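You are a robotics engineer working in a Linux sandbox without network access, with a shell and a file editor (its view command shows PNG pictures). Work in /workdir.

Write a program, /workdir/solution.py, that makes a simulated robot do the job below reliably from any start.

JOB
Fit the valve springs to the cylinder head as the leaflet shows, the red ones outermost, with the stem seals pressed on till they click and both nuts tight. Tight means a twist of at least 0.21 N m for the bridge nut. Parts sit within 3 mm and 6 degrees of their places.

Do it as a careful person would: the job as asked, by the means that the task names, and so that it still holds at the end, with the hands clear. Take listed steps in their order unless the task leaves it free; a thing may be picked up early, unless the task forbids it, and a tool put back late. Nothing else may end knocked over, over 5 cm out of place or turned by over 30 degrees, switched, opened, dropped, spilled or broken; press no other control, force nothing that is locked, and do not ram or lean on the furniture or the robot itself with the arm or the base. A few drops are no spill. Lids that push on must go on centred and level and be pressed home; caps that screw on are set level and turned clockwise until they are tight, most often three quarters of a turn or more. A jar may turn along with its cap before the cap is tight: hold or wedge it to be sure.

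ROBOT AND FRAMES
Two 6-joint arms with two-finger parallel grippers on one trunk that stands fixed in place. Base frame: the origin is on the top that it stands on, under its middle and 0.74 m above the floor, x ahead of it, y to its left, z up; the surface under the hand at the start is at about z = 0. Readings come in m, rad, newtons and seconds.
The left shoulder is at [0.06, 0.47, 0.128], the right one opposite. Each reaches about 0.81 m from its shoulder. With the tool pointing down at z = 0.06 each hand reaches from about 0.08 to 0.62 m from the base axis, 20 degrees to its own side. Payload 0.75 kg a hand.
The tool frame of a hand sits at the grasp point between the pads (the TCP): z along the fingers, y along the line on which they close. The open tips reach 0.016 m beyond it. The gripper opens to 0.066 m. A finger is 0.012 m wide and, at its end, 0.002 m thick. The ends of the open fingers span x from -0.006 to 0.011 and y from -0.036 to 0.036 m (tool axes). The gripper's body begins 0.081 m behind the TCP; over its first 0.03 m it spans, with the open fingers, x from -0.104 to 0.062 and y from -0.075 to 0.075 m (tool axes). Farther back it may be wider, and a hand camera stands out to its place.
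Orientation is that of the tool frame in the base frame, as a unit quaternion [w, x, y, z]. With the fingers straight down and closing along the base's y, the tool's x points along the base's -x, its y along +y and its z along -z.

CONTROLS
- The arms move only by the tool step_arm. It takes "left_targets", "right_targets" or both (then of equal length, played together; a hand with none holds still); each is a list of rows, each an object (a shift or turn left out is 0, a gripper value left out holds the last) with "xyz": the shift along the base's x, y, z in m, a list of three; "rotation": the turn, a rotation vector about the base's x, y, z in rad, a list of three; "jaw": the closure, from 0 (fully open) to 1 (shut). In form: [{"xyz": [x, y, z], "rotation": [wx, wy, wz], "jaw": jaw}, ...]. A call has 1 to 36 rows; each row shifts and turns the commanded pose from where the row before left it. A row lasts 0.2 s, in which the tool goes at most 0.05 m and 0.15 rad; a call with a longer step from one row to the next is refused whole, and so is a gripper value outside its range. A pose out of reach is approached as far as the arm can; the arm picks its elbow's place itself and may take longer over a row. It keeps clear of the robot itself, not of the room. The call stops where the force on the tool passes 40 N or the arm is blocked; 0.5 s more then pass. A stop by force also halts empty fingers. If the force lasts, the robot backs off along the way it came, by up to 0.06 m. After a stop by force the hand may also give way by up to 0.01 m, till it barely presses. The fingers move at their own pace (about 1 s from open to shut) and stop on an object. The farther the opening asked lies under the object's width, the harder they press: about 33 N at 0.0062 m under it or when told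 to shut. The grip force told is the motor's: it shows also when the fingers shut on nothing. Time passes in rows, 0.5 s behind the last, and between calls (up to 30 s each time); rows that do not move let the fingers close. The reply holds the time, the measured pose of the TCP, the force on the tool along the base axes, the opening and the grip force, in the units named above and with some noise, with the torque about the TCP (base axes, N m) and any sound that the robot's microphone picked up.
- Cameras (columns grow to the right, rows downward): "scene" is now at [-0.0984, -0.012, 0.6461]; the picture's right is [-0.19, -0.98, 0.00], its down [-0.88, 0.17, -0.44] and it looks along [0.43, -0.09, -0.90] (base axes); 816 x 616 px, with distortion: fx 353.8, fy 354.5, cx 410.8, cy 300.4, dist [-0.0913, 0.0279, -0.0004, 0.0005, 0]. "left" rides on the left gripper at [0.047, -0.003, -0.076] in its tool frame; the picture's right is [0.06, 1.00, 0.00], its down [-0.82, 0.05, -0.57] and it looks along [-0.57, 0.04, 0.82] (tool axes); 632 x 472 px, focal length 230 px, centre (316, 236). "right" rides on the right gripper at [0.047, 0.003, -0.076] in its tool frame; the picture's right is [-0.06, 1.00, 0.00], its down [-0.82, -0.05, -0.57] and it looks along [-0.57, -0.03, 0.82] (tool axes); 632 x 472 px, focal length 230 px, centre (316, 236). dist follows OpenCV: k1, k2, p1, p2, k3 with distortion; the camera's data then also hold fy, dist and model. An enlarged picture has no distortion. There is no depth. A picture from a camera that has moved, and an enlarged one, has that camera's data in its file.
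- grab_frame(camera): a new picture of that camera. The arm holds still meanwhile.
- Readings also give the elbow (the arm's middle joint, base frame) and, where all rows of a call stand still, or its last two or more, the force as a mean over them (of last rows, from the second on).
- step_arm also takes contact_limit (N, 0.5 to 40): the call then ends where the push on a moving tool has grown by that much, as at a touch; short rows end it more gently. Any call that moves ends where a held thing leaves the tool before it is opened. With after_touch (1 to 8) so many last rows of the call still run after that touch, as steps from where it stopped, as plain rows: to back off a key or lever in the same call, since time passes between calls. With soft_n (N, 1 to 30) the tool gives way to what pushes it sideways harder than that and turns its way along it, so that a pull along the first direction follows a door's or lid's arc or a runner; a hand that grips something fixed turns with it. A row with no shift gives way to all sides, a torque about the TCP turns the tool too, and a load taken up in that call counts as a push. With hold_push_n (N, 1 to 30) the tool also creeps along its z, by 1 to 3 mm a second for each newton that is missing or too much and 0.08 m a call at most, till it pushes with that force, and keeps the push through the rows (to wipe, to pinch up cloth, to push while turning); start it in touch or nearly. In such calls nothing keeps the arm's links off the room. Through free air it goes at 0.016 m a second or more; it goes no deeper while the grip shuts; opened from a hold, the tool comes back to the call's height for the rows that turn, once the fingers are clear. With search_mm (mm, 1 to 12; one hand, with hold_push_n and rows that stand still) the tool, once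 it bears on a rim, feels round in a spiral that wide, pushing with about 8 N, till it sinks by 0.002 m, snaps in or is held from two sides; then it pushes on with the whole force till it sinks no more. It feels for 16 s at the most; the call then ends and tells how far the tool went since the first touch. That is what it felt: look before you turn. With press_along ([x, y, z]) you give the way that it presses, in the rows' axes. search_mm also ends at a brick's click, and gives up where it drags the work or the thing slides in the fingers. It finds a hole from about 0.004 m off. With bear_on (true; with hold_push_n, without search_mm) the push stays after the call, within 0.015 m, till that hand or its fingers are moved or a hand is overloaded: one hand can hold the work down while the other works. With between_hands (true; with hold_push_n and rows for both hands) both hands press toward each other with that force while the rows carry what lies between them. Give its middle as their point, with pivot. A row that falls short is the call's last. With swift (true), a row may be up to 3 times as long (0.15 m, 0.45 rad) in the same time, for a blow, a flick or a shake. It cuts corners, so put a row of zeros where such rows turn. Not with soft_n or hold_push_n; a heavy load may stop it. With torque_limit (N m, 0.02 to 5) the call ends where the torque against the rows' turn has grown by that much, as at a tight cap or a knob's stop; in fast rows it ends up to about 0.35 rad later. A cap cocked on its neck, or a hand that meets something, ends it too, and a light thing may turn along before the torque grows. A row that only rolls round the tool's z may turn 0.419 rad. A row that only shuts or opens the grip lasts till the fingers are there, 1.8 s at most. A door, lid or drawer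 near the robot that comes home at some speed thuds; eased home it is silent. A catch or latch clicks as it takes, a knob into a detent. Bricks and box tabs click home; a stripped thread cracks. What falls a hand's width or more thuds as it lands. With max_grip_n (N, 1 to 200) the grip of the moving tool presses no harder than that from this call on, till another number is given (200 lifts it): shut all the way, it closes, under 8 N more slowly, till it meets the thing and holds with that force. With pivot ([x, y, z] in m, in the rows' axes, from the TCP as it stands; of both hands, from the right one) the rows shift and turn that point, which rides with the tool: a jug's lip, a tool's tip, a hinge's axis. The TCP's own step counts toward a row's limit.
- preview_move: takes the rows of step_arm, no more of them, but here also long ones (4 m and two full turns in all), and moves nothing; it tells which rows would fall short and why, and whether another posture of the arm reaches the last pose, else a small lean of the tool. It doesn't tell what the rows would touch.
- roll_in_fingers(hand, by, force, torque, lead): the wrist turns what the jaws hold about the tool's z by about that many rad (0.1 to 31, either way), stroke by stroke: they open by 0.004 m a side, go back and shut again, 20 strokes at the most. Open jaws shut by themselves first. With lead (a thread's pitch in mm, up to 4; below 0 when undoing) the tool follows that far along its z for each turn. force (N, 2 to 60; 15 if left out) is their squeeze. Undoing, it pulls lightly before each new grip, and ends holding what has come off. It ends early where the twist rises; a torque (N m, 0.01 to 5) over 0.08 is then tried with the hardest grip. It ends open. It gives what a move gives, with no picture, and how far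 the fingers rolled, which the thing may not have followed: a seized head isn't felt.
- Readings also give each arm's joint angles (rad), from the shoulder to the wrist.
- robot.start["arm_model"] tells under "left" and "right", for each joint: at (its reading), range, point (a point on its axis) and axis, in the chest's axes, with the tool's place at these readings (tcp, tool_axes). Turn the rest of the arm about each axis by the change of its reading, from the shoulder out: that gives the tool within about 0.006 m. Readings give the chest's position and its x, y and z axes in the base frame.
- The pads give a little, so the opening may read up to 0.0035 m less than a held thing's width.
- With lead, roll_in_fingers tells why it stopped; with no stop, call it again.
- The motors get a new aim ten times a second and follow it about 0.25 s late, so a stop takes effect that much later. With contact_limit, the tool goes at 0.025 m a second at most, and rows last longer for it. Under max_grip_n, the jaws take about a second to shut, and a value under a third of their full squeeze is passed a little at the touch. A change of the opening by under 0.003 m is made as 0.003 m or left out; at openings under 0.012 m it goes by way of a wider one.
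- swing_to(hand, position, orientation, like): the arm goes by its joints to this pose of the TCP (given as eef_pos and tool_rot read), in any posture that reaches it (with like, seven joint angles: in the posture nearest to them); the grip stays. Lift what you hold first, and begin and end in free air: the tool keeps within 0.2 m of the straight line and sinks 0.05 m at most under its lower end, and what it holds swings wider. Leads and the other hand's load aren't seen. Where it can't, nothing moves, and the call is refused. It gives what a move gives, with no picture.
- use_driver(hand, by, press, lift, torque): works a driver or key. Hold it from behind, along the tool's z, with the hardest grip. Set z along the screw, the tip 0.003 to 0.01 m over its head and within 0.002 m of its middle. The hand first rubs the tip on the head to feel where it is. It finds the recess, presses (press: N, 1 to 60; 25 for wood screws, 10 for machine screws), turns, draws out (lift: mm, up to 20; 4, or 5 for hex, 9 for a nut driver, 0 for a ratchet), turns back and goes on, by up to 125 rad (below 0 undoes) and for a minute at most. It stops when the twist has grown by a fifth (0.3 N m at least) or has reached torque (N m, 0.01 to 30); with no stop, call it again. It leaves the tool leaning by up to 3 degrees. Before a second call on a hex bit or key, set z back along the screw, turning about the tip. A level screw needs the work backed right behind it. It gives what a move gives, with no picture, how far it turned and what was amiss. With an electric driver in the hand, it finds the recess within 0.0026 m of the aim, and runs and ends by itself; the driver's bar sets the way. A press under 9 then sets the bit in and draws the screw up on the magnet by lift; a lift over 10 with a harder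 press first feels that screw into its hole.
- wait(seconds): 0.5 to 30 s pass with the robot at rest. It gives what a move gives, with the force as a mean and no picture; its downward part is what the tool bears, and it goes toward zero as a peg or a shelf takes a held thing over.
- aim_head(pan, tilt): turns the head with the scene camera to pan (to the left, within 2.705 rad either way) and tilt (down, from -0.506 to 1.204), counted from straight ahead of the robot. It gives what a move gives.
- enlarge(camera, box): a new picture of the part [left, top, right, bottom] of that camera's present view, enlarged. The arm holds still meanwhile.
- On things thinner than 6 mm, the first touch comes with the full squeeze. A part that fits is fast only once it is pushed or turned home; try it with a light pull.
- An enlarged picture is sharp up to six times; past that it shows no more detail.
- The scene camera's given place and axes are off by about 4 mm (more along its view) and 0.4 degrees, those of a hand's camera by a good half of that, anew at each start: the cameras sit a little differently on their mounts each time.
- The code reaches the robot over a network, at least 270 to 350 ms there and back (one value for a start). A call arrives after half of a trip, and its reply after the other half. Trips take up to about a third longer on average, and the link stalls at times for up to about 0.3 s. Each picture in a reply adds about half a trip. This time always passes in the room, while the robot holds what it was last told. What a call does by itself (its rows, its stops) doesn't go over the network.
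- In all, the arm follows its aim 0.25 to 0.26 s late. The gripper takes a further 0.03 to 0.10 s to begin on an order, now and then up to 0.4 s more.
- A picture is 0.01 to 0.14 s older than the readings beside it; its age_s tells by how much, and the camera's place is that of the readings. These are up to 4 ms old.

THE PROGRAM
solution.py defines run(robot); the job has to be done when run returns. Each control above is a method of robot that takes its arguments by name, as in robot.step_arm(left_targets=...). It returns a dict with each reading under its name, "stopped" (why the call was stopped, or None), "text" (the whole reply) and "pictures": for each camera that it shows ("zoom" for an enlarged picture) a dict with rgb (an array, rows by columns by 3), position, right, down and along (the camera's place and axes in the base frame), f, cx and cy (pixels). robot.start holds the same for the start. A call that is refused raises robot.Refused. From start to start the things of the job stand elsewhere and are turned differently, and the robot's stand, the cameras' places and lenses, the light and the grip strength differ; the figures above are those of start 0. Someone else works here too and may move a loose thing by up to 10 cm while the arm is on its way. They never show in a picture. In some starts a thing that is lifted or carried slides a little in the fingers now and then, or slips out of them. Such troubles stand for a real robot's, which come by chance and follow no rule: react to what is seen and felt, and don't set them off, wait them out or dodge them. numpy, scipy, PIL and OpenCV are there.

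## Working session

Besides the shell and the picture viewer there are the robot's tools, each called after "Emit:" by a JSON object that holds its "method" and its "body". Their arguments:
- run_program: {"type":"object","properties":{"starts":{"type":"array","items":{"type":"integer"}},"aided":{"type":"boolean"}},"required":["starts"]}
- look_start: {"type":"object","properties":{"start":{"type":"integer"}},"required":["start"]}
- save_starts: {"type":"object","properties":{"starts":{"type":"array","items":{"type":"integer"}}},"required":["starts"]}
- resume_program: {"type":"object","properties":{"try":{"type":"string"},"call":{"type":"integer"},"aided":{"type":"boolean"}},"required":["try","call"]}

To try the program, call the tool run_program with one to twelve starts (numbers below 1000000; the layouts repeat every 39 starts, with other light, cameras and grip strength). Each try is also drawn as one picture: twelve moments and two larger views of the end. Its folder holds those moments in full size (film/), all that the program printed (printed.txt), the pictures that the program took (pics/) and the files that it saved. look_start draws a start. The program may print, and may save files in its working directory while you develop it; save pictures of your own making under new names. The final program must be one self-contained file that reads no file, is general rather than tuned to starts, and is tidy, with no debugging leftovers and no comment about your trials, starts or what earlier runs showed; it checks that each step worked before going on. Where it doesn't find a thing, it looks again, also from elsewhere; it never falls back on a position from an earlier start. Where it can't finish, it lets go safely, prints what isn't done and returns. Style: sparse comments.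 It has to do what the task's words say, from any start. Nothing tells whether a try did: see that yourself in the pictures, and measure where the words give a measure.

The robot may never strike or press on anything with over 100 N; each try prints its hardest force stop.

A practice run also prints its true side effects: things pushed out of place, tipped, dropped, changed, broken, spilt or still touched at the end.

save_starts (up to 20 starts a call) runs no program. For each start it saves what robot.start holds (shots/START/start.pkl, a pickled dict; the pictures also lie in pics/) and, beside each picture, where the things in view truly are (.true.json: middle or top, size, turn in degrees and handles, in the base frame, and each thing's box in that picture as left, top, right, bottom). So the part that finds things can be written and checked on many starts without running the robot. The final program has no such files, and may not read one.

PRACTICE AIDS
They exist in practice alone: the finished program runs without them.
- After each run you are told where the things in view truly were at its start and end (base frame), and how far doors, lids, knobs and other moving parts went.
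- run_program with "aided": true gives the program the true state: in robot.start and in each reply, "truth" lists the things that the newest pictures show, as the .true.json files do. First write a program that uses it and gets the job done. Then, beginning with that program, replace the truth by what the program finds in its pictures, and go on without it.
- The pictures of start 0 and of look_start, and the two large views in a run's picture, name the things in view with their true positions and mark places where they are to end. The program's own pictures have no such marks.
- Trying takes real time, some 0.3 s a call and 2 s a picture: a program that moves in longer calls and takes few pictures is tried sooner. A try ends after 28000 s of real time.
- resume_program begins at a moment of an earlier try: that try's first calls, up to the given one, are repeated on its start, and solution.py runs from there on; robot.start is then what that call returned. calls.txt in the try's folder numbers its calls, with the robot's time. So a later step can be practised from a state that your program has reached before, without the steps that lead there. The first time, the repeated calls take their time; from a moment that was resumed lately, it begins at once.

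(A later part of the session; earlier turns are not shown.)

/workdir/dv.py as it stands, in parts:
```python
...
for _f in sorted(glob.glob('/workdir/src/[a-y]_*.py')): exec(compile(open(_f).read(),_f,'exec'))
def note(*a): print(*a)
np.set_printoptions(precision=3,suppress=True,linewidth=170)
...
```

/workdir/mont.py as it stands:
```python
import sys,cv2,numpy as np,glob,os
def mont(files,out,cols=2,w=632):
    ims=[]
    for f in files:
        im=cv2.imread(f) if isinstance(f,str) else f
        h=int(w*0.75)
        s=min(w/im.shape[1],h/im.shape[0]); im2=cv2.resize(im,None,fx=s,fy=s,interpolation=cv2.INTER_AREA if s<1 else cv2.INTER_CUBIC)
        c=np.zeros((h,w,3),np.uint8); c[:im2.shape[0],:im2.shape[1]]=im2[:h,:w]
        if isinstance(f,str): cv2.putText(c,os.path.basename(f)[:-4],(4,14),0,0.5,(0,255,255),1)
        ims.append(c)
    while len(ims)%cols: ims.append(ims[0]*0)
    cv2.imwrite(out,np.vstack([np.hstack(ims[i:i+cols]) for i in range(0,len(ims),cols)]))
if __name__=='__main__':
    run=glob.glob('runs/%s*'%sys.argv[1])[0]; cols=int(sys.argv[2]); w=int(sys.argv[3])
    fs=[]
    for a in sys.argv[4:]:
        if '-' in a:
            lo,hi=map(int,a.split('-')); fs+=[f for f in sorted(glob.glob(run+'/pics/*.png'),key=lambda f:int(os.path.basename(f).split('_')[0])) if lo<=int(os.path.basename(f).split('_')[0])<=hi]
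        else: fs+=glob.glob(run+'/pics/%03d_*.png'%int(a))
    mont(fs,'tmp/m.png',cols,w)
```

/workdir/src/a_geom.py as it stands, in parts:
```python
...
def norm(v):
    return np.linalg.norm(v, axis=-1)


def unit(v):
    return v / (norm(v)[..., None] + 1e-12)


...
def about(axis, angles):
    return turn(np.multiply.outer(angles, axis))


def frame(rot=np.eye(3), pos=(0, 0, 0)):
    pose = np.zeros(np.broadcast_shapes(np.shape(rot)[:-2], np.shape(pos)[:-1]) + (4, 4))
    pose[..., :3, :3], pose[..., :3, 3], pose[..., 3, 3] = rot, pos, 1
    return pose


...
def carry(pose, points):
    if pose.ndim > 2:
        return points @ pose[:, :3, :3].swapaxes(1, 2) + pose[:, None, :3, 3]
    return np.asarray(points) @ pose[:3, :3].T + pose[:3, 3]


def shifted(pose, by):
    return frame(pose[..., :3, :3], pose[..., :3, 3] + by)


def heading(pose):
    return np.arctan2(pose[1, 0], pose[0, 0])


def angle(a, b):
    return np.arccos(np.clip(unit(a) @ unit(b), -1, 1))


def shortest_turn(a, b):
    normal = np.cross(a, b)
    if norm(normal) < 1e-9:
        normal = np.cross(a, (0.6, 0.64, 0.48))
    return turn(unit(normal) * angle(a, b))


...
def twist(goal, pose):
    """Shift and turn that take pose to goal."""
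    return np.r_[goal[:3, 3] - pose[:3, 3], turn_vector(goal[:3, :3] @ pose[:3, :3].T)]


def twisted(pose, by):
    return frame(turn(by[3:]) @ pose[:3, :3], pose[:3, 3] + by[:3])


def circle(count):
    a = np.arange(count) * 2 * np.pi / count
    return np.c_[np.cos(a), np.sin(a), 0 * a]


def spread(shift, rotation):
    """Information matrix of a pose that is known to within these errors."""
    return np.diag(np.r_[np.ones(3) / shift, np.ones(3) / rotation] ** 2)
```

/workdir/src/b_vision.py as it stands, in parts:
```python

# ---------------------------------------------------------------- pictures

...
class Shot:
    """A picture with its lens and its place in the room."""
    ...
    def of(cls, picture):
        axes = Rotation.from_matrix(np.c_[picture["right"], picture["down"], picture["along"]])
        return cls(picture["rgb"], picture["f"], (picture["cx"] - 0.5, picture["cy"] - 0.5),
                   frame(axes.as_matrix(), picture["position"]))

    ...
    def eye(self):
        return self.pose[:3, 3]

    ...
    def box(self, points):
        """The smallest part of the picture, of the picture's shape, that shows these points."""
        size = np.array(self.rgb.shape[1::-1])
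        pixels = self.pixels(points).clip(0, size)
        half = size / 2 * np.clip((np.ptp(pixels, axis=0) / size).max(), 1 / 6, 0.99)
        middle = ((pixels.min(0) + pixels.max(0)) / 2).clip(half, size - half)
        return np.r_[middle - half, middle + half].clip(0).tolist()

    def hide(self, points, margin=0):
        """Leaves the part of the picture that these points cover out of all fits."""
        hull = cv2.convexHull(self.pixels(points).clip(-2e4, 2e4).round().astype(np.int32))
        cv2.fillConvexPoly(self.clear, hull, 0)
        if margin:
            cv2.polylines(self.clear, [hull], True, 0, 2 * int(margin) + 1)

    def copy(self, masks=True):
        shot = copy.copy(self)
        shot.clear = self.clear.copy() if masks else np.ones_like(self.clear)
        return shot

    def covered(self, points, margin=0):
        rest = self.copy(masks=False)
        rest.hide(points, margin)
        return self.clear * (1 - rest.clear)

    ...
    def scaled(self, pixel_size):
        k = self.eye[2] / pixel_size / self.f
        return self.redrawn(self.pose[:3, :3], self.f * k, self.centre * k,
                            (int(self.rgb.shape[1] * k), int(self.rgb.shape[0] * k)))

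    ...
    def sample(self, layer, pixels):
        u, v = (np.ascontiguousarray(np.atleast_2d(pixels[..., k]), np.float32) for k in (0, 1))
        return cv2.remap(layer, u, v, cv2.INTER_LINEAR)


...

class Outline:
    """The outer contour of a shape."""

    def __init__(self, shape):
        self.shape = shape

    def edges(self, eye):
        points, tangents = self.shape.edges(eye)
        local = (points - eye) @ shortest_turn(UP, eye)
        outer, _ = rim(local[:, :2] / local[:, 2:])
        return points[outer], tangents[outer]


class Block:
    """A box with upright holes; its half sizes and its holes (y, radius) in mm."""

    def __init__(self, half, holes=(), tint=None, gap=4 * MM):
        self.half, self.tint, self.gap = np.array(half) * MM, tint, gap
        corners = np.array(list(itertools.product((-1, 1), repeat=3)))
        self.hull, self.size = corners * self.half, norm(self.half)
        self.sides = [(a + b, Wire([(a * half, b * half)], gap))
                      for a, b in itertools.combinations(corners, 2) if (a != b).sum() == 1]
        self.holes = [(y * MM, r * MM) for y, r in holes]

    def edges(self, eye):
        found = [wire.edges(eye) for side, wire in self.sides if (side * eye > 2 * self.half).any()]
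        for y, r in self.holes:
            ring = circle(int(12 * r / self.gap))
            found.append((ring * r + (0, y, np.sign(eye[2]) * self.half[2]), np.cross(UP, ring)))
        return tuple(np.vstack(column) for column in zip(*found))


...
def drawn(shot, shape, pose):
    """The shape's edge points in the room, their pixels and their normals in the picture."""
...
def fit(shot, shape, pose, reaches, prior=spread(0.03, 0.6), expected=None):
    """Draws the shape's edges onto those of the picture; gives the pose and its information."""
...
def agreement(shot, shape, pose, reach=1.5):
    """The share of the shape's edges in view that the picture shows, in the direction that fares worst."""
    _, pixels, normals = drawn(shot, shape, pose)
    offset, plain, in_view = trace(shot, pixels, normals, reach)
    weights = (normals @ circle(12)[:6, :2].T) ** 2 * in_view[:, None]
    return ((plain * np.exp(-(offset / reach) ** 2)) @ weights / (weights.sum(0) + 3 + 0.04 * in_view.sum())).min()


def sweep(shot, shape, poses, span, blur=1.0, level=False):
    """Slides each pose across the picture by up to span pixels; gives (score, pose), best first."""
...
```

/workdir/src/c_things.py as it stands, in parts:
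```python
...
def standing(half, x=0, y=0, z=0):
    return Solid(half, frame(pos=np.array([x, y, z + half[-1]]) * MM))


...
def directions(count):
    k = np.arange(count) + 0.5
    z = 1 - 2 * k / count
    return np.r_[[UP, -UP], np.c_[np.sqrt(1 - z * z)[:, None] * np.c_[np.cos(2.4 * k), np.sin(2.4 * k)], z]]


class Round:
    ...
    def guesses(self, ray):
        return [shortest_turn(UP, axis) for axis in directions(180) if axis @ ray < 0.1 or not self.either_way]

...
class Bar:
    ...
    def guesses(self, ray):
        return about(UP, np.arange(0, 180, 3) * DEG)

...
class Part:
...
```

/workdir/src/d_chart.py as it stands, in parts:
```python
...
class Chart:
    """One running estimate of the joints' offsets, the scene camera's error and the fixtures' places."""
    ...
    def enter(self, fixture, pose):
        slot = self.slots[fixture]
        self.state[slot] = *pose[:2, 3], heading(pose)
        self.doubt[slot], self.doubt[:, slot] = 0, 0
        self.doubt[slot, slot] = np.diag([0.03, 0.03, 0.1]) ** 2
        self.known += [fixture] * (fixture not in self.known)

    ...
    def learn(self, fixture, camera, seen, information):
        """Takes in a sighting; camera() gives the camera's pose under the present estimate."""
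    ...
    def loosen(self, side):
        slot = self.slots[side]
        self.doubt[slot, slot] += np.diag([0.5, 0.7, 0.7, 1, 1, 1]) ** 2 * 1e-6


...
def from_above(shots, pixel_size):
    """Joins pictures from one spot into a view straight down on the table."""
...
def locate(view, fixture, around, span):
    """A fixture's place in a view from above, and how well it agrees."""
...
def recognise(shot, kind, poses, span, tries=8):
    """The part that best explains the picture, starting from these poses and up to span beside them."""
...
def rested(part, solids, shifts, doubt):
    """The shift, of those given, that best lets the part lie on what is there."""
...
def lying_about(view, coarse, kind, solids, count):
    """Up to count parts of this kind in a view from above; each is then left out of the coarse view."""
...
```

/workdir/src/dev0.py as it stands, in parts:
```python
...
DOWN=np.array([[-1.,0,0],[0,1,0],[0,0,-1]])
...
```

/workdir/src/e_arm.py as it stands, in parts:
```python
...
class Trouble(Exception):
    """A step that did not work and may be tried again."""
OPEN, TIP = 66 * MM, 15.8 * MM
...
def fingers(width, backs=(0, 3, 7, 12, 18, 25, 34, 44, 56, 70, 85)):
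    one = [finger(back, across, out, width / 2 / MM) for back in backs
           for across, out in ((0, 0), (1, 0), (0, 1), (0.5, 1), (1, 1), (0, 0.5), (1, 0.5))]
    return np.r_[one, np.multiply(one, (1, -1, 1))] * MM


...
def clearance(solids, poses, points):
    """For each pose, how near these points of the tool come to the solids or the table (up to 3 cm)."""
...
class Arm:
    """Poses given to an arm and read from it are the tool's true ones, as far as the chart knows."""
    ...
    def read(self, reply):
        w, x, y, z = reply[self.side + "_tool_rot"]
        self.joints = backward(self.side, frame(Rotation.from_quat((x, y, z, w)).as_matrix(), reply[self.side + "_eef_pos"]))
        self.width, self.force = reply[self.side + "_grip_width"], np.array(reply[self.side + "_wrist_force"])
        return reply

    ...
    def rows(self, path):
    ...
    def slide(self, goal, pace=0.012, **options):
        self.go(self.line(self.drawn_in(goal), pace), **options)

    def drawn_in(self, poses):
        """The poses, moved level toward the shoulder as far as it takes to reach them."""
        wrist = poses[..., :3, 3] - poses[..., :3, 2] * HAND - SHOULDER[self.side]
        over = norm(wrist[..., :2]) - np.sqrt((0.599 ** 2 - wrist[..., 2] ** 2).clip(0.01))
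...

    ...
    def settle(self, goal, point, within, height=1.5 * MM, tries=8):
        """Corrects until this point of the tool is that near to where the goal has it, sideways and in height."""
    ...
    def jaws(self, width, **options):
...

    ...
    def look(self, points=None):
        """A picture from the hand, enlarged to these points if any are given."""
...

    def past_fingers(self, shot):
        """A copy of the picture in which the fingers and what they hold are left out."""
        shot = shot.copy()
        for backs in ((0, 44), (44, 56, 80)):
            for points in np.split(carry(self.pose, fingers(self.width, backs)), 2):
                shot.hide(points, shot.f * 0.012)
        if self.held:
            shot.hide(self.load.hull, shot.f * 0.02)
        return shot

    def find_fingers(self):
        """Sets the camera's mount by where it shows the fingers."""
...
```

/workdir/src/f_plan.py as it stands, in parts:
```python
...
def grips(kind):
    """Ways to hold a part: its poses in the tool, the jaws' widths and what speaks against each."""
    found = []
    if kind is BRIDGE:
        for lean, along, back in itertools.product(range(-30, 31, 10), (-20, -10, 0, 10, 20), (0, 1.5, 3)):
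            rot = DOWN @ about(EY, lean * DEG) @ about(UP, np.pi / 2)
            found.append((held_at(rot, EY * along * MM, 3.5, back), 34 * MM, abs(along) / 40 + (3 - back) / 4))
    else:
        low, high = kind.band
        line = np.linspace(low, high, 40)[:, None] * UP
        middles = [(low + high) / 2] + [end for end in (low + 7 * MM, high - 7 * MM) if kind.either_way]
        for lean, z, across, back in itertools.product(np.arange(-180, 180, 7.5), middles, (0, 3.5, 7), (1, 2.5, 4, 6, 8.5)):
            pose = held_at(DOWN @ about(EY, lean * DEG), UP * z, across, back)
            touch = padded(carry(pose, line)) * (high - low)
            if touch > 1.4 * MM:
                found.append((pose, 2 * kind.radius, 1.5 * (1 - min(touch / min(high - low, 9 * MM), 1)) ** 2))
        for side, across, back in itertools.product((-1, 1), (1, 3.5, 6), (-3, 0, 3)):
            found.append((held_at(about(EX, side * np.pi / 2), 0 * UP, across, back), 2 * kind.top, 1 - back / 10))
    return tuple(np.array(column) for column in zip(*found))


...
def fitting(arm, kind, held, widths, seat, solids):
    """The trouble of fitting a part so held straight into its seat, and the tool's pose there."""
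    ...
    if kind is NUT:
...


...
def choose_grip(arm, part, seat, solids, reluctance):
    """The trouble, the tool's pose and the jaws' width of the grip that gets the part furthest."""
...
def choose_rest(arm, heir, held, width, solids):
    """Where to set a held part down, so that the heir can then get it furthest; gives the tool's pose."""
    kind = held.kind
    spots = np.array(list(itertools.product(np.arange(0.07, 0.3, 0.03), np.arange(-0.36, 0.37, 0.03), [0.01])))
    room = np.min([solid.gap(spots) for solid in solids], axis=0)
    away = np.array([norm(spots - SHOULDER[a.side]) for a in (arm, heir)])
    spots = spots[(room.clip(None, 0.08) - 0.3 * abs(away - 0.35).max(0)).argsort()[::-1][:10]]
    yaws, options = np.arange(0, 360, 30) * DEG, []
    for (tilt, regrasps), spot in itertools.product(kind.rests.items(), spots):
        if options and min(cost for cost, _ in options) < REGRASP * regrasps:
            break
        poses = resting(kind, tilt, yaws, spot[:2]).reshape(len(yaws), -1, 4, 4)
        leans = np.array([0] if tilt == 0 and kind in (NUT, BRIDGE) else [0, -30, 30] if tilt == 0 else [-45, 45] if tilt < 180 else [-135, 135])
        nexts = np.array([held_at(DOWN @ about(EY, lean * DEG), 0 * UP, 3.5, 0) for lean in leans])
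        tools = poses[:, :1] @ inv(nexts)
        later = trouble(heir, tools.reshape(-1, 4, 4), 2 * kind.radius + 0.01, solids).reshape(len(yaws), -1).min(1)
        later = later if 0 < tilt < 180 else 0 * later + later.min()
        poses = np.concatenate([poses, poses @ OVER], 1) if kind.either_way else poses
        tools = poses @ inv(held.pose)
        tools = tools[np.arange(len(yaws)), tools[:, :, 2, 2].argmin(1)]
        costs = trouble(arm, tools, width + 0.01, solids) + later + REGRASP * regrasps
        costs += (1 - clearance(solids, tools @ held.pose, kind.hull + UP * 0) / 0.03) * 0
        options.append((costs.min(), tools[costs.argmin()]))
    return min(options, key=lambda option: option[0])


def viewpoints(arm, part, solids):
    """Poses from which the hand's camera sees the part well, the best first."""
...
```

```bash
cd /workdir && mkdir -p exp old && mv src/dev0.py old/ && cp solution.py old/collect.py && python3 - <<'EOF'
import re
p='src/b_vision.py'; s=open(p).read()
a=s.index('class Outline:'); b=s.index('class Block:')
s=s[:a]+s[b:]; open(p,'w').write(s)

p='src/f_plan.py'; s=open(p).read()
s=s.replace('''                found.append((pose, 2 * kind.radius, 1.5 * (1 - min(touch / min(high - low, 9 * MM), 1)) ** 2))
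''','''                flaw = 1.5 * (1 - min(touch / min(high - low, 9 * MM), 1)) ** 2 + 0.1 / back
                flaw += across / 15 if kind is NUT else abs(across - 3.5) / 15
                found.append((pose, 2 * kind.radius, flaw))
''')
s=s.replace("2 * kind.top, 1 - back / 10))","2 * kind.top, 1 - back / 10 + abs(across - 3.5) / 15))")
s=s.replace("(0, 3.5, 7), (1, 2.5, 4, 6, 8.5))","(1, 3.5, 6), (1, 2.5, 4, 6, 8.5))")
s=s.replace('''        costs += (1 - clearance(solids, tools @ held.pose, kind.hull + UP * 0) / 0.03) * 0
''','''        costs[clearance(solids, shifted(tools @ held.pose, UP * 0.008), kind.hull) < 0.007] = np.inf
''')
open(p,'w').write(s)

p='src/e_arm.py'; s=open(p).read()
s=s.replace('''    def past_fingers(self, shot):
        """A copy of the picture in which the fingers and what they hold are left out."""
        shot = shot.copy()
        for backs in ((0, 44), (44, 56, 80)):
            for points in np.split(carry(self.pose, fingers(self.width, backs)), 2):
                shot.hide(points, shot.f * 0.012)
        if self.held:
            shot.hide(self.load.hull, shot.f * 0.02)
        return shot
''','''    def past_fingers(self, shot):
        """A copy of the picture in which the fingers are left out."""
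        shot = shot.copy()
        for backs in ((0, 44), (44, 56, 80)):
            for points in np.split(carry(self.pose, fingers(self.width, backs)), 2):
                shot.hide(points, shot.f * 0.01)
        return shot
''')
open(p,'w').write(s)
EOF
cat > src/g_bench.py <<'EOF'


# ---------------------------------------------------------------- keeping track of the table

def around(point, radius):
    return point + directions(20) * radius


def with_guesses(shot, part):
    return [part.pose] + [frame(rot, part.middle) for rot in part.kind.guesses(unit(part.middle - shot.eye))]


class Bench:
    """What is known of the table, and the ways of looking at it."""

    def __init__(self, robot):
        self.robot, self.chart = robot, Chart()
        self.arms = [Arm(robot, side, self.chart) for side in SHOULDER]
        self.loose, self.fitted = [], []

    def seat(self, kind, y):
        return self.chart.place(HEAD) @ frame(pos=(0, y * MM, kind.seat))

    def parts(self):
        return self.loose + [Part(kind, self.seat(kind, y)) for kind, y in self.fitted]

    def solids(self, but=None):
        return self.chart.solids() + [part.solid for part in self.parts() if part is not but]

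    def nearest_arm(self, point):
        return min(self.arms, key=lambda arm: norm(point - SHOULDER[arm.side]))

    def park(self, arm):
        goal = frame(DOWN, SHOULDER[arm.side] + (0.19, 0, 0.17))
        if norm(twist(goal, arm.pose)[:3]) > 0.05:
            arm.travel(goal, self.solids())

    def travel(self, arm, goal, but=None):
        for other in self.arms:
            if other is not arm:
                self.park(other)
        arm.travel(goal, self.solids(but))

    def overlook(self, arm, point, height, aside=0.0):
        """Brings the hand's camera over a point."""
        out = point - SHOULDER[arm.side]
        rot = about(UP, np.arctan2(out[1], out[0]) + aside) @ DOWN
        self.travel(arm, arm.drawn_in(frame(rot, point + rot[:, 0] * 0.3 * height + UP * height)))

    def overview(self):
        """The table as the head's camera shows it, with the fixtures entered in the chart."""
        for arm in self.arms:
            self.park(arm)
        self.robot.aim_head(pan=0.0, tilt=0.95)
        lens = Shot.of(self.robot.grab_frame(camera="scene")["pictures"]["scene"])
        boxes = [lens.box(carry(lens.pose, [(a - 0.28, b - 0.21, 1), (a + 0.28, b + 0.21, 1)]))
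                 for a, b in itertools.product((-0.74, -0.25, 0.25, 0.74), (-0.06, 0.35))]
        view = from_above([Shot.of(self.robot.enlarge(camera="scene", box=box)["pictures"]["zoom"]) for box in boxes], 0.5 * MM)
        self.scene = view.pose
        for fixture, middle in ((HEAD, (0.28, 0)), (BOARDS[0], (0.3, 0.29)), (BOARDS[1], (0.3, -0.32)), (LEAFLET, (0.48, 0))):
            view.pose = self.scene_pose()
            merit, pose = locate(view, fixture, middle, 0.16)
            note("overview", fixture.name, "%.2f" % merit, pose[:2, 3], "%.1f" % (heading(pose) / DEG))  #dev
            moved = fixture not in self.chart.known or norm(twist(pose, self.chart.place(fixture))[:3]) > 0.012
            if merit > 0.3 and moved:
                self.chart.enter(fixture, pose)
                if fixture is not LEAFLET:
                    seen = fit(view.scaled(0.7 * MM), fixture.shape, pose, (3, 2, 1.5, 1.5), spread(0.01, 0.008))
                    self.chart.learn(fixture, self.scene_pose, *seen)
        return view

    def scene_pose(self):
        return twisted(self.scene, self.chart["scene"])

    def search(self, view, kinds):
        """Adds to the loose parts those of these kinds that a view from above shows and that are still missing."""
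        coarse, place = view.scaled(1.2 * MM), self.chart.place(HEAD)
        view.hide(standing((62, 125, 7), z=-10).at(place).corners)
        coarse.clear = coarse.covered(standing((280, 640, 0), 330).corners)
        for solid in ROBOT + [solid.at(self.chart.place(fixture)) for fixture in (HEAD, LEAFLET) for solid in fixture.solids]:
            coarse.hide(solid.corners)
        for part in self.parts():
            coarse.hide(part.hull, 4)
        for kind in kinds:
            missing = kind.count - sum(part.kind is kind for part in self.parts())
            if missing:
                found = lying_about(view, coarse, kind, self.chart.solids(), missing)
                for part in found: note("  found", part)  #dev
                self.loose += found

    def sight(self, arm, shot, fixture=HEAD):
        """Mends the chart, and the picture's place, by what the picture shows of a fixture."""
        view, place = arm.past_fingers(shot), self.chart.place(fixture)
        for part in self.parts() + ([arm.load] if arm.held else []):
            view.hide(part.hull, 2 * MM * shot.f / norm(part.middle - shot.eye))
        if fixture is not HEAD:
            view.hide(HEAD.solids[0].at(self.chart.place(HEAD)).corners)
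        coarse, k = view.scaled(MM), shot.f * MM / shot.eye[2]
        ray = unit(place[:3, 3] - shot.eye)
        wide = [twisted(place, np.r_[ray * depth * MM, ray * roll * DEG]) for depth in (-6, 0, 6) for roll in range(-8, 9, 2)]
        for poses, span in (([place], 0.03), (wide, 0.14)):
            pose = sweep(coarse, fixture.shape, poses, int(span * coarse.f), 0.8)[0][1]
            pose, _ = fit(coarse, fixture.shape, pose, (4, 3, 3, 2), spread(0.01, 0.04))
            pose, information = fit(view, fixture.shape, pose, (2 * k, 1 + k, 2, 1.5), spread(0.01, 0.04))
            merit = agreement(view, fixture.shape, pose, 1.2 + 0.3 * k)
            note("  sight", fixture.name, "%.2f" % merit, span, twist(pose, place) * np.repeat((1e3, 1 / DEG), 3))  #dev
            draw("sight", view, fixture.shape, pose)  #dev
            if merit > (0.3 if len(poses) == 1 else 0.4):
                self.chart.loosen(arm.side)
                self.chart.learn(fixture, lambda: arm.pose @ arm.mount, pose, information)
                shot.pose = arm.pose @ arm.mount
                return True
            if fixture is not HEAD:
                break
        return False

    def calibrate(self, arm):
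        """Finds the fingers and the cylinder head in the hand's pictures."""
        found = sighted = 0
        for aside, height in ((0, 0.14), (0.7, 0.11), (-0.7, 0.12), (0.3, 0.18), (-0.3, 0.1)):
            self.overlook(arm, self.seat(SEAL, 40 * np.sign(SHOULDER[arm.side][1]))[:3, 3], height, aside)
            found = found or arm.find_fingers()
            sighted += self.sight(arm, arm.look())
            note("  offsets", self.chart[arm.side] / DEG, self.chart[HEAD], self.chart["scene"])  #dev
            if found and sighted >= 3:
                return
        raise Trouble(f"the {arm.side} hand's camera does not show the cylinder head")

    def examine(self, arm, part):
        """Looks closely at a loose part and at those beside it."""
        for goal in viewpoints(arm, part, self.solids(part))[:1]:
            self.travel(arm, goal)
            wide = arm.look()
            for fixture in self.chart.known:
                if fixture is not LEAFLET and norm(self.chart.place(fixture)[:3, 3] - part.middle) < 0.2:
                    self.sight(arm, wide, fixture)
            for other in self.loose:
                if other is not part and norm(other.middle - part.middle) < 0.06 + other.kind.size:
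                    self.recheck(arm.past_fingers(wide), other, with_guesses(wide, other), 0.01, SURE)
            shot = arm.past_fingers(arm.look(around(part.middle, part.kind.size + 0.016)))
            if self.recheck(shot, part, with_guesses(shot, part), 0.016, SURE):
                return True
        return False

    def recheck(self, shot, part, poses, span, least):
        seen = recognise(shot, part.kind, poses, span, 6)
        note("  recheck", seen, "moved", (seen.middle - part.middle) * 1e3)  #dev
        draw("part", shot, part.kind.detail, seen.pose, 2)  #dev
        if seen.merit > least:
            part.pose, part.merit = seen.pose, seen.merit
        return seen.merit > least

    def check_load(self, arm, shot=None):
        """Measures how the part sits in the fingers."""
        load = arm.load
        shot = arm.past_fingers(shot or arm.look(around(load.middle, load.kind.size + 0.008)))
        if not any(self.recheck(shot, load, poses, 0.008, SURE) for poses in ([load.pose], with_guesses(shot, load))):
            raise Trouble(f"the {load.kind.name} is not in the hand")
        arm.held.pose = inv(arm.pose) @ load.pose
        note("  held", arm.held.middle * 1e3, arm.held.pose[:3, 2], "width %.1f" % (arm.width * 1e3))  #dev
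EOF
cat > src/h_job.py <<'EOF'


# ---------------------------------------------------------------- the job

class Job(Bench):

    def prepare(self):
        view = self.overview()
        for arm in self.arms[::-1]:
            self.calibrate(arm)
        view.pose = self.scene_pose()
        self.search(view, (BRIDGE, RED, BLUE, SEAL, NUT, RETAINER))

    def take(self, arm, part, seat, reluctance):
        """Picks a part up."""
        kind, solids = part.kind, self.solids(part)
        lying = Part(kind, shifted(part.pose, rested(part, solids, np.arange(-6, 6.1, 0.25)[:, None] * MM * UP, 3 * MM)))
        cost, tool, width = choose_grip(arm, lying, seat, solids, reluctance)
        if not np.isfinite(cost):
            raise Trouble(f"there is no room to grip the {kind.name}")
        offset = shifted(tool, -lying.middle)
        ahead = shifted(offset, -offset[:3, 2] * (kind.top + 0.008))
        lifts = shifted(ahead, part.middle + np.arange(0, 0.08, 0.004)[:, None] * UP)
        ready = lifts[(clearance(self.solids(), lifts, fingers(width + 0.012)) > 0.007).argmax()]
        arm.jaws(width + 0.012)
        self.travel(arm, ready)
        for goal, within in ((ahead, 1.5 * MM), (offset, 1.2 * MM)):
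            shot = arm.past_fingers(arm.look(around(part.middle, kind.size + 0.012)))
            if not self.recheck(shot, part, [part.pose], 0.012, LIKELY):
                raise Trouble(f"the {kind.name} is gone")
            if goal is ahead:
                arm.settle(shifted(goal, part.middle + UP * (arm.pose - shifted(goal, part.middle))[2, 3].clip(0)), UP * TIP, 2 * MM, 3 * MM)
            arm.settle(shifted(goal, part.middle), UP * TIP, within, within, 3)
        arm.jaws(0)
        note("  closed %.1f" % (arm.width * 1e3), "force", arm.force)  #dev
        self.loose.remove(part)
        arm.held = Part(kind, inv(arm.pose) @ part.pose)
        arm.slide(shifted(arm.pose, UP * 0.03), 0.008)
        self.check_load(arm)

    def aimed(self, arm, rot, y, height):
        """The tool's pose, turned about like rot, that holds its part true and that far over its seat."""
        held, seat = arm.held, self.seat(arm.held.kind, y)
        axis = rot @ held.pose[:3, 2]
        rot = shortest_turn(axis * np.sign(axis[2]), UP) @ rot
        if held.kind is BRIDGE:
            axis = rot @ held.pose[:3, 1]
            rot = shortest_turn(axis * np.sign(axis @ seat[:3, 1]), seat[:3, 1]) @ rot
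        return frame(rot, seat[:3, 3] + UP * height - rot @ held.middle)

    def hover(self, arm, rot, y):
        """Brings the held part just over its stem or stud."""
        kind = arm.held.kind
        entry = kind.entry - kind.seat
        self.travel(arm, self.aimed(arm, rot, y, entry + 0.018))
        for height, within in ((0.004, 1 * MM), (0.003, 0.5 * MM)):
            if not self.sight(arm, arm.look()):
                raise Trouble("the cylinder head is not where it was")
            self.check_load(arm)
            arm.settle(self.aimed(arm, rot, y, entry + height), arm.held.middle, within)
EOF
cat > src/z_dev.py <<'EOF'


# ================================================================ development wrapper
import io, os, pickle, time, traceback
np.set_printoptions(precision=2, suppress=True, linewidth=200)
Part.__repr__ = lambda p: "%s %.2f [%.1f %.1f %.1f] t%.0f" % (p.kind.name, p.merit, *p.middle * 1e3, angle(p.pose[:3, 2], UP) / DEG)
_LOG = open("log.txt", "w", buffering=1)
_D = {"n": 0, "clock": 0, "t0": time.time(), "calls": [], "truth": [], "k": 0}
_NAMED = {k: v for k, v in dict(HEAD=HEAD, LEAFLET=LEAFLET, B0=BOARDS[0], B1=BOARDS[1], SEAL=SEAL, RED=RED, BLUE=BLUE, RETAINER=RETAINER, NUT=NUT, BRIDGE=BRIDGE).items()}


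def note(*a):
    print("%4d %5.0f" % (_D["n"], _D["clock"]), *a, file=_LOG)


def draw(tag, shot, shape, pose, crop=None):
    os.makedirs("dr", exist_ok=True)
    _, px, _ = drawn(shot, shape, pose)
    im = np.ascontiguousarray(shot.rgb[..., ::-1]); ok = shot.sample(shot.clear, px)[0] > 0
    if crop:
        c = (px.max(0) + px.min(0)) / 2; h = max(np.ptp(px, axis=0) / [4 / 3, 1]) / 2 * 1.5; k = max(min(180 / h, 4), 0.5)
        M = np.array([[k, 0, 240 - k * c[0]], [0, k, 180 - k * c[1]]]); im = cv2.warpAffine(im, M, (480, 360), flags=cv2.INTER_CUBIC); px = px * k + M[:, 2]
    im = (255 * (im / 255.) ** 0.75).astype("u1")
    for u, o in zip(px, ok):
        if abs(u).max() < 5000: cv2.circle(im, tuple((u * 16).round().astype(int).tolist()), 6, (255, 0, 255) if o else (128, 128, 128), -1, cv2.LINE_AA, 4)
    _D["k"] += 1
    cv2.imwrite("dr/%04d_%03d_%s.jpg" % (_D["n"], _D["k"] % 1000, tag), im, [cv2.IMWRITE_JPEG_QUALITY, 88])


class _Robot:
    def __init__(s, robot):
        s.r, s.start, s.Refused = robot, robot.start, robot.Refused

    def __getattr__(s, name):
        def call(**kw):
            _D["n"] += 1
            try:
                r = getattr(s.r, name)(**kw)
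            except s.Refused as e:
                note("   REFUSED", name, e); raise
            _D["clock"] = r.get("clock", _D["clock"]); _D["last"] = r
            if "truth" in r: _D["truth"] = r["truth"]
            _D["calls"].append((_D["n"], name, kw, {k: v for k, v in r.items() if k != "pictures"}))
            if name in ("step_arm", "roll_in_fingers", "wait"):
                h = kw.get("hand") or ("left" if "left_targets" in kw else "right"); rows = kw.get(h + "_targets", [])
                opts = {k: v for k, v in kw.items() if "targets" not in k}
                d = np.sum([x.get("xyz", (0, 0, 0)) for x in rows], 0) * 1e3
                head = r["text"].split("clock")[0].strip().replace("\n", " ")
                tail = " ".join(l for l in r["text"].split("\n") if "sound" in l.lower() or "hear" in l.lower())
                note("      >", name[:4], h[0], len(rows), np.round(d, 1), *[x["jaw"] for x in rows[:1] if "jaw" in x], opts or "", "pos", np.array(r[h + "_eef_pos"]) * 1e3, "F", np.array(r[h + "_wrist_force"]), "w %.1f" % (r[h + "_grip_width"] * 1e3), r["stopped"] or "", head[:300], tail)
            return r
        return call


class _Pick(pickle.Pickler):
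    def persistent_id(s, o):
        if isinstance(o, _Robot): return "robot"
        for k, v in _NAMED.items():
            if o is v: return k
        if isinstance(o, type) and o.__name__ in globals() and globals()[o.__name__] is o and o.__module__ == __name__: return "class:" + o.__name__


def checkpoint(job, name, **extra):
    with open("cp_%s.pkl" % name, "wb") as f: _Pick(f, 2).dump((job, _D["n"], extra))
    note("=== checkpoint", name, "call", _D["n"], "real %.0f" % (time.time() - _D["t0"]))


def restore(path, robot):
    class U(pickle.Unpickler):
        def persistent_load(s, k): return robot if k == "robot" else globals()[k[6:]] if k.startswith("class:") else _NAMED[k]
    job, _D["n"], extra = U(open(path, "rb")).load()
    return job, extra


_final_run = globals().get("run")


def run(robot):
    try:
        (globals().get("experiment") or _final_run)(_Robot(robot))
    except Exception:
        note(traceback.format_exc()); print(traceback.format_exc()[-700:])
    finally:
        note("end real %.0f cpu %.0f" % (time.time() - _D["t0"], time.process_time()))
        pickle.dump(_D["calls"], open("calls.pkl", "wb"))
EOF
cat > build.py <<'EOF'
# build.py final | dev [exp.py] [NAME=value ...]
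import sys,glob
src=''.join(open(f).read() for f in sorted(glob.glob('/workdir/src/[a-y]_*.py')))
if sys.argv[1]=='final':
    out=''.join(l for l in src.splitlines(True) if not l.rstrip().endswith('#dev'))
else:
    out=src+open('/workdir/src/z_dev.py').read()
    for a in sys.argv[2:]:
        out+='\n'+(open(a).read() if a.endswith('.py') else a+'\n')
compile(out,'solution.py','exec'); open('/workdir/solution.py','w').write(out); print(len(out.splitlines()),'lines')
EOF
cat > exp/e1.py <<'EOF'
def experiment(robot):
    job = Job(robot)
    job.prepare()
    checkpoint(job, "prep")
    arm = job.arms[0]
    part = min((p for p in job.loose if p.kind is SEAL), key=lambda p: angle(p.pose[:3, 2], UP))
    job.examine(arm, part)
    y = 25
    job.take(arm, part, job.seat(SEAL, y), 0)
    checkpoint(job, "took")
    cost, tools = fitting(arm, SEAL, arm.held.pose[None], np.array([arm.width]), job.seat(SEAL, y), job.solids())
    note("fitting", cost)
    job.hover(arm, tools[0, :3, :3], y)
    checkpoint(job, "hover", rot=tools[0, :3, :3], y=y)
    job.sight(arm, arm.look()); job.check_load(arm)
    note("miss", (arm.load.middle - job.seat(SEAL, y)[:3, 3]) * 1e3)
    robot.enlarge(camera="scene", box=[340, 230, 476, 332])
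EOF
sed -i "s/^def note(\*a): print(\*a)/def note(*a): print(*a)\ndef draw(*a): pass/" dv.py
./py build.py dev exp/e1.py
```

```text
1517 lines
```

Emit:
{"method": "run_program", "body": {"starts": [1,6], "aided": true}}

```text
start 1: the program ran to its end; ended at 77 s after 40 calls; force stops 0; side effects: vs seal2 is still touched; picture: runs/012_start1/film.png
truly, at the start (base frame, m): red valve spring middle [0.426, 0.19, 0.013], turned -90.0 degrees; spring retainer middle [0.478, -0.315, 0.005], turned 137.0 degrees; blue valve spring middle [0.356, 0.183, 0.034], turned -107.0 degrees; spring retainer middle [0.368, -0.219, 0.008], turned -65.0 degrees; blue valve spring middle [0.289, 0.195, 0.034], turned 177.0 degrees; spring retainer middle [0.29, -0.316, 0.019], turned 171.0 degrees; red valve spring middle [0.344, 0.134, 0.034], turned 1.0 degrees; spring retainer middle [0.302, -0.472, 0.019], turned -23.0 degrees; spring bridge middle [0.424, -0.335, 0.019], turned -90.0 degrees; stem seal middle [0.405, 0.145, 0.007], turned -50.0 degrees; stem seal middle [0.33, 0.268, 0.021], turned 100.0 degrees; stem seal middle [0.268, 0.311, 0.007], turned 12.0 degrees; stem seal middle [0.307, 0.101, 0.007], turned -104.0 degrees; bridge nut middle [0.253, -0.504, 0.008], turned -17.0 degrees; bridge nut middle [0.363, -0.441, 0.022], turned 130.0 degrees; twin head middle [0.325, -0.05, 0.071], turned -90.0 degrees
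truly, at the end (base frame, m): red valve spring middle [0.426, 0.19, 0.013], turned -90.0 degrees; spring retainer middle [0.478, -0.315, 0.005], turned 137.0 degrees; blue valve spring middle [0.356, 0.183, 0.034], turned -107.0 degrees; spring retainer middle [0.368, -0.219, 0.008], turned -65.0 degrees; blue valve spring middle [0.289, 0.195, 0.034], turned 177.0 degrees; spring retainer middle [0.29, -0.316, 0.019], turned 171.0 degrees; red valve spring middle [0.344, 0.134, 0.034], turned 1.0 degrees; spring retainer middle [0.302, -0.472, 0.019], turned -23.0 degrees; spring bridge middle [0.424, -0.335, 0.019], turned -90.0 degrees; stem seal middle [0.405, 0.145, 0.007], turned -50.0 degrees; stem seal middle [0.33, 0.268, 0.021], turned 100.0 degrees; stem seal middle [0.269, 0.312, 0.036], turned 9.0 degrees; stem seal middle [0.307, 0.101, 0.007], turned -104.0 degrees; bridge nut middle [0.253, -0.504, 0.008], turned -17.0 degrees; bridge nut middle [0.363, -0.441, 0.022], turned 130.0 degrees; spring board middle [0.335, 0.236, 0.01], turned -91.0 degrees
Traceback (most recent call last):
  File "solution.py", line 1494, in run
    (globals().get("experiment") or _final_run)(_Robot(robot))
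    ~~~~~~~~~~~~~~~~~~~~~~~~~~~~~~~~~~~~~~~~~~~^^^^^^^^^^^^^^^
  File "solution.py", line 1509, in experiment
    job.take(arm, part, job.seat(SEAL, y), 0)
    ~~~~~~~~^^^^^^^^^^^^^^^^^^^^^^^^^^^^^^^^^
  File "solution.py", line 1393, in take
    self.check_load(arm)
    ~~~~~~~~~~~~~~~^^^^^
  File "solution.py", line 1352, in check_load
    raise Trouble(f"the {load.kind.name} is not in the hand")
<run_path>.Trouble: the seal is not in the hand

start 6: the program ran to its end; ended at 81 s after 44 calls; force stops 0; side effects: vs seal2 is still touched; picture: runs/012_start6/film.png
truly, at the start (base frame, m): red valve spring middle [0.346, 0.12, 0.02], turned 9.0 degrees; spring retainer middle [0.325, -0.34, 0.019], turned 176.0 degrees; blue valve spring middle [0.185, 0.142, 0.013], turned 104.0 degrees; spring retainer middle [0.278, -0.267, 0.019], turned 121.0 degrees; blue valve spring middle [0.313, 0.185, 0.034], turned -11.0 degrees; spring retainer middle [0.265, -0.508, 0.009], turned -134.0 degrees; red valve spring middle [0.191, 0.276, 0.013], turned 93.0 degrees; spring retainer middle [0.23, -0.362, 0.005], turned -47.0 degrees; spring bridge middle [0.415, -0.372, 0.017], turned 84.0 degrees; stem seal middle [0.354, 0.357, 0.007], turned 53.0 degrees; stem seal middle [0.257, 0.201, 0.021], turned 135.0 degrees; stem seal middle [0.359, 0.29, 0.007], turned 114.0 degrees; stem seal middle [0.34, 0.241, 0.021], turned 162.0 degrees; bridge nut middle [0.332, -0.288, 0.022], turned 153.0 degrees; bridge nut middle [0.203, -0.452, 0.008], turned -178.0 degrees; retainer board middle [0.326, -0.358, 0.011], turned -87.0 degrees
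truly, at the end (base frame, m): red valve spring middle [0.346, 0.12, 0.02], turned 9.0 degrees; spring retainer middle [0.325, -0.34, 0.019], turned 176.0 degrees; blue valve spring middle [0.185, 0.142, 0.013], turned 104.0 degrees; spring retainer middle [0.278, -0.267, 0.019], turned 121.0 degrees; blue valve spring middle [0.313, 0.185, 0.034], turned -11.0 degrees; spring retainer middle [0.265, -0.508, 0.009], turned -134.0 degrees; red valve spring middle [0.191, 0.276, 0.013], turned 93.0 degrees; spring retainer middle [0.23, -0.362, 0.005], turned -47.0 degrees; spring bridge middle [0.415, -0.372, 0.017], turned 84.0 degrees; stem seal middle [0.354, 0.357, 0.007], turned 53.0 degrees; stem seal middle [0.257, 0.201, 0.021], turned 135.0 degrees; stem seal middle [0.36, 0.294, 0.034], turned 113.0 degrees; stem seal middle [0.34, 0.241, 0.021], turned 162.0 degrees; bridge nut middle [0.332, -0.288, 0.022], turned 153.0 degrees; bridge nut middle [0.203, -0.452, 0.008], turned -178.0 degrees; spring board middle [0.29, 0.24, 0.01], turned -90.0 degrees
Traceback (most recent call last):
  File "solution.py", line 1494, in run
    (globals().get("experiment") or _final_run)(_Robot(robot))
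    ~~~~~~~~~~~~~~~~~~~~~~~~~~~~~~~~~~~~~~~~~~~^^^^^^^^^^^^^^^
  File "solution.py", line 1509, in experiment
    job.take(arm, part, job.seat(SEAL, y), 0)
    ~~~~~~~~^^^^^^^^^^^^^^^^^^^^^^^^^^^^^^^^^
  File "solution.py", line 1393, in take
    self.check_load(arm)
    ~~~~~~~~~~~~~~~^^^^^
  File "solution.py", line 1352, in check_load
    raise Trouble(f"the {load.kind.name} is not in the hand")
<run_path>.Trouble: the seal is not in the hand
```

```bash
cd /workdir && cat runs/012_start1/log.txt | cut -c1-230; ls runs/012_start1/dr
```

```text
   1     3       > step l 13 [-60.3 298.3  54. ]  pos [250.4 468.9 296.1] F [ 2.1 -0.7  2.5] w 65.9   
   2     8       > step r 19 [ -33.5 -421.2   19.5]  pos [ 249.8 -470.1  295.1] F [2.6 0.5 3.3] w 65.9   
  12     9 overview head 0.64 [ 0.33 -0.05] 0.3
  12     9 overview spring board 0.58 [0.34 0.24] -0.8
  12     9 overview retainer board 0.52 [ 0.37 -0.36] 0.3
  12     9 overview leaflet 0.78 [0.54 0.04] 0.3
  13    20       > step r 15 [ 58.5 352.2 -66.8]  pos [ 308.6 -122.8  224. ] F [-2.4 -4.6 -2.3] w 65.9   
  14    22       > step r 1 [0. 0. 0.] 0.4545454545454546  pos [ 308.8 -122.4  224. ] F [-1.7 -3.8 -1.4] w 35.9   
  15    22 fingers right 0.6521580172945407 [-1.   -0.19  2.66  2.49  0.91  1.98]
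  16    22   sight head 0.20 0.03 [-5.84  2.33 -4.14  0.04 -2.11  0.89]
  16    22   sight head 0.68 0.14 [-9.29 -2.3   3.14  1.04  1.28 -1.91]
  16    22   offsets [ 0.16  0.46 -0.2  -1.62 -0.24 -1.66] [ 0.33 -0.05  0.  ] [-0. -0.  0.  0.  0. -0.]
  17    26       > step r 9 [ 18.8  -5.4 -33.3]  pos [ 325.7 -121.7  192. ] F [0.4 1.6 1.6] w 35.9   
  18    26   sight head 0.56 0.03 [ 0.54 -0.75 -0.26  0.25  0.31  0.1 ]
  18    26   offsets [ 0.41  0.36 -0.12 -1.88 -0.21 -1.31] [ 0.33 -0.05  0.  ] [-0. -0.  0.  0.  0. -0.]
  19    30       > step r 16 [-38.4  22.3  25.8]  pos [ 289.8 -102.5  207. ] F [ 0.7 -0.4 -1.6] w 35.9   
  20    30   sight head 0.67 0.03 [-0.46  1.15  0.23 -0.04 -0.26 -0.06]
  20    30   offsets [ 0.52  0.18  0.15 -1.84 -0.23 -1.09] [ 0.33 -0.05 -0.  ] [-0. -0.  0.  0.  0. -0.]
  21    35       > step r 16 [ -40.4 -364.1   77.8]  pos [ 249.7 -462.5  298.6] F [2.8 1.  2.8] w 35.9   
  22    39       > step l 20 [  55.9 -447.3  -65.8]  pos [307.2  25.2 224.1] F [-3.4  8.1 -4.4] w 65.9   
  23    41       > step l 1 [0. 0. 0.] 0.4545454545454546  pos [307.1  24.5 224.2] F [-0.7  1.5  0.9] w 35.9   
  24    41 fingers left 0.5495250554143506 [-1.57 -2.28 -2.21 -2.71  4.9   0.91]
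  25    41   sight head 0.36 0.03 [-8.7   1.09 -3.54 -1.39  1.94 -1.09]
  25    41   offsets [-1.06 -0.12 -0.64  2.4   0.8  -1.57] [ 0.32 -0.05  0.  ] [-0.01  0.    0.    0.    0.   -0.  ]
  26    44       > step l 9 [-14.6 -21.2 -39.9]  pos [292.4   4.1 184.4] F [-3.4  5.6 -2.5] w 35.9   
  27    44   sight head 0.65 0.03 [-3.8  -0.76  8.07 -0.72  0.64 -0.37]
  27    44   offsets [-0.78  0.5  -0.69  2.63  0.39 -1.21] [ 0.32 -0.05 -0.  ] [-0.01  0.    0.    0.    0.   -0.01]
  28    49       > step l 16 [40.8 25.2 32.5]  pos [328.7  26.4 215.1] F [-4.6  7.4 -2.6] w 35.9   
  29    49   sight head 0.58 0.03 [-0.12 -0.29  3.31 -0.64  0.61 -0.27]
  29    49   offsets [-1.05  0.71 -0.77  3.14  0.47 -1.46] [ 0.32 -0.05 -0.  ] [-0.01  0.    0.    0.    0.   -0.01]
  29    49   found bridge 0.41 [421.8 -331.9 21.0] t1
  29    49   found red spring 0.27 [343.2 135.1 34.5] t1
  29    49   found red spring 0.15 [424.0 190.6 14.8] t84
  29    49   found blue spring 0.27 [289.1 196.4 34.0] t0
  29    49   found blue spring 0.25 [355.8 184.1 34.0] t0
  29    49   found seal 0.28 [268.2 312.7 6.8] t3
  29    49   found seal 0.28 [329.1 269.5 20.8] t4
  29    49   found seal 0.23 [306.6 102.6 7.4] t91
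  29    49   found seal 0.14 [393.9 143.0 20.7] t4
  29    49   found nut 0.20 [252.3 -501.8 7.3] t1
  29    49   found nut 0.17 [362.4 -439.0 21.4] t0
  29    49   found retainer 0.46 [366.9 -216.7 8.3] t28
  29    49   found retainer 0.44 [289.3 -313.8 19.3] t2
  29    49   found retainer 0.43 [301.3 -469.8 19.0] t2
  29    49   found retainer 0.40 [477.4 -313.2 5.0] t1
  29    49 === checkpoint prep call 29 real 54
  30    64       > step l 14 [ -65.7  282.3 -149.8]  pos [262.1 307.4  71.4] F [ 3.4 -2.3 -0.7] w 35.9   
  31    64   sight spring board 0.53 0.03 [1.   0.11 1.14 0.01 0.43 0.23]
  32    64   recheck seal 0.48 [268.4 313.8 6.8] t3 moved [ 0.25  1.08 -0.  ]
  32    64   grip seal tilt 3 lean 8 [ 0.97  0.   13.05] cost 0.3 [ 0.  3. inf inf]
  33    67       > step l 1 [0. 0. 0.] 0.5909090909090909  pos [262.1 308.1  71.1] F [ 2.1 -2.8 -0.6] w 27.0   
  34    70       > step l 11 [ -1.4   4.1 -40.3]  pos [262.7 313.1  35.4] F [ 1.7 -0.1  1.8] w 27.0   
  35    70   recheck seal 0.44 [267.7 313.3 6.9] t3 moved [-0.69 -0.45  0.12]
  36    70   recheck seal 0.45 [267.7 313.4 6.9] t3 moved [-0.03  0.07  0.01]
  37    73       > step l 3 [  2.6   1.1 -14.9]  pos [265.1 313.4  19.7] F [-0.2 -0.8  2.2] w 27.0   
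  38    74       > step l 1 [0. 0. 0.] 1.0  pos [265.6 314.1  19.4] F [ 0.1 -1.2  5.6] w 14.1   
  38    74   closed 14.1 force [ 0.1 -1.2  5.6]
  39    76       > step l 7 [ 4.1 -4.4 36.1]  pos [265.2 314.2  47.4] F [-0.4 -1.2 -2.8] w 14.1   
  40    76   recheck seal 0.13 [269.5 313.1 32.5] t15 moved [ 1.53 -1.27 -2.64]
  40    76   recheck seal 0.13 [269.5 313.1 32.5] t15 moved [ 1.53 -1.27 -2.64]
  40    76 Traceback (most recent call last):
  File "solution.py", line 1494, in run
    (globals().get("experiment") or _final_run)(_Robot(robot))
    ~~~~~~~~~~~~~~~~~~~~~~~~~~~~~~~~~~~~~~~~~~~^^^^^^^^^^^^^^^
  File "solution.py", line 1509, in experiment
    job.take(arm, part, job.seat(SEAL, y), 0)
    ~~~~~~~~^^^^^^^^^^^^^^^^^^^^^^^^^^^^^^^^^
  File "solution.py", line 1393, in take
    self.check_load(arm)
    ~~~~~~~~~~~~~~~^^^^^
  File "solution.py", line 1352, in check_load
    raise Trouble(f"the {load.kind.name} is not in the hand")
<run_path>.Trouble: the seal is not in the hand

  40    76 end real 74 cpu 17
0016_001_sight.jpg
0016_002_sight.jpg
0018_003_sight.jpg
0020_004_sight.jpg
0025_005_sight.jpg
0027_006_sight.jpg
0029_007_sight.jpg
0031_008_sight.jpg
0032_009_part.jpg
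0035_010_part.jpg
0036_011_part.jpg
0040_012_part.jpg
0040_013_part.jpg
```

```bash
cd /workdir && cat > dm.py <<'EOF'
# dm.py RUN cols w lo-hi|idx ... : montage of the drawn fits
import sys,glob,os
from mont import mont
run=glob.glob('runs/%s*'%sys.argv[1])[0]; fs=[]
al=sorted(glob.glob(run+'/dr/*.jpg'))
for a in sys.argv[4:]:
    tag=''
    if ':' in a: a,tag=a.split(':')
    lo,hi=map(int,(a+'-'+a).split('-')[:2]); fs+=[f for f in al if lo<=int(os.path.basename(f)[:4])<=hi and tag in f]
mont(fs,'tmp/m.png',int(sys.argv[2]),int(sys.argv[3]))
EOF
./py dm.py 012_start1 3 480 25-40; tail -n 32 runs/012_start6/log.txt | head -19 | cut -c1-200
```

```text
  31    62   recheck seal 0.30 [358.9 358.1 4.7] t142 moved [ 17.74  10.23 -16.6 ]
  32    62   recheck seal 0.39 [366.1 288.6 3.8] t18 moved [ 9.42 -0.29 -2.94]
  32    62   grip seal tilt 18 lean 9 [ 3.56  0.   11.56] cost 0.1 [0.3 3.4 inf inf]
  33    66       > step l 1 [0. 0. 0.] 0.5909090909090909  pos [350.9 293.8  75.9] F [ 1.2 -0.7 -1.1] w 27.0   
  34    69       > step l 10 [ 13.2  -0.4 -47.1]  pos [364.5 291.2  36.8] F [ 0.9 -1.1  2.2] w 27.0   
  35    69   recheck seal 0.26 [366.4 289.2 5.8] t22 moved [0.29 0.51 1.95]
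  36    71       > step l 2 [ 6.2 -0.   3.6]  pos [366.9 293.   35.4] F [-4.1  0.8 -0.4] w 27.0   
  37    72       > step l 2 [-5.2  1.2 -7.2]  pos [365.8 293.5  32.3] F [-1.3  0.4  0.4] w 27.0   
  38    72   recheck seal 0.25 [366.6 289.2 5.6] t23 moved [ 0.17  0.05 -0.17]
  39    74       > step l 3 [ -0.6  -4.  -14.3]  pos [367.4 292.1  19.4] F [-0.9  1.2  7.2] w 27.0   
  40    75       > step l 2 [-0.5 -0.1 -1. ]  pos [367.5 292.1  19.3] F [-1.4  1.1 11.7] w 27.0   
  41    76       > step l 2 [-0.8 -1.  -0.7]  pos [367.2 292.   19.3] F [-1.3  3.1 13.9] w 27.2   
  42    78       > step l 1 [0. 0. 0.] 1.0  pos [368.1 295.2  18.5] F [ 0.   2.6 12.3] w 14.6   
  42    78   closed 14.6 force [ 0.   2.6 12.3]
  43    80       > step l 7 [ 7.3  2.8 39.7]  pos [367.2 294.9  45.4] F [ 0.1  0.1 -3.1] w 14.6   
  44    80   recheck seal 0.10 [363.5 293.8 29.9] t21 moved [-2.39  4.77 -2.58]
  44    80   recheck seal 0.15 [365.8 294.1 33.9] t141 moved [-0.09  5.02  1.46]
  44    80 Traceback (most recent call last):
  File "solution.py", line 1494, in run
```

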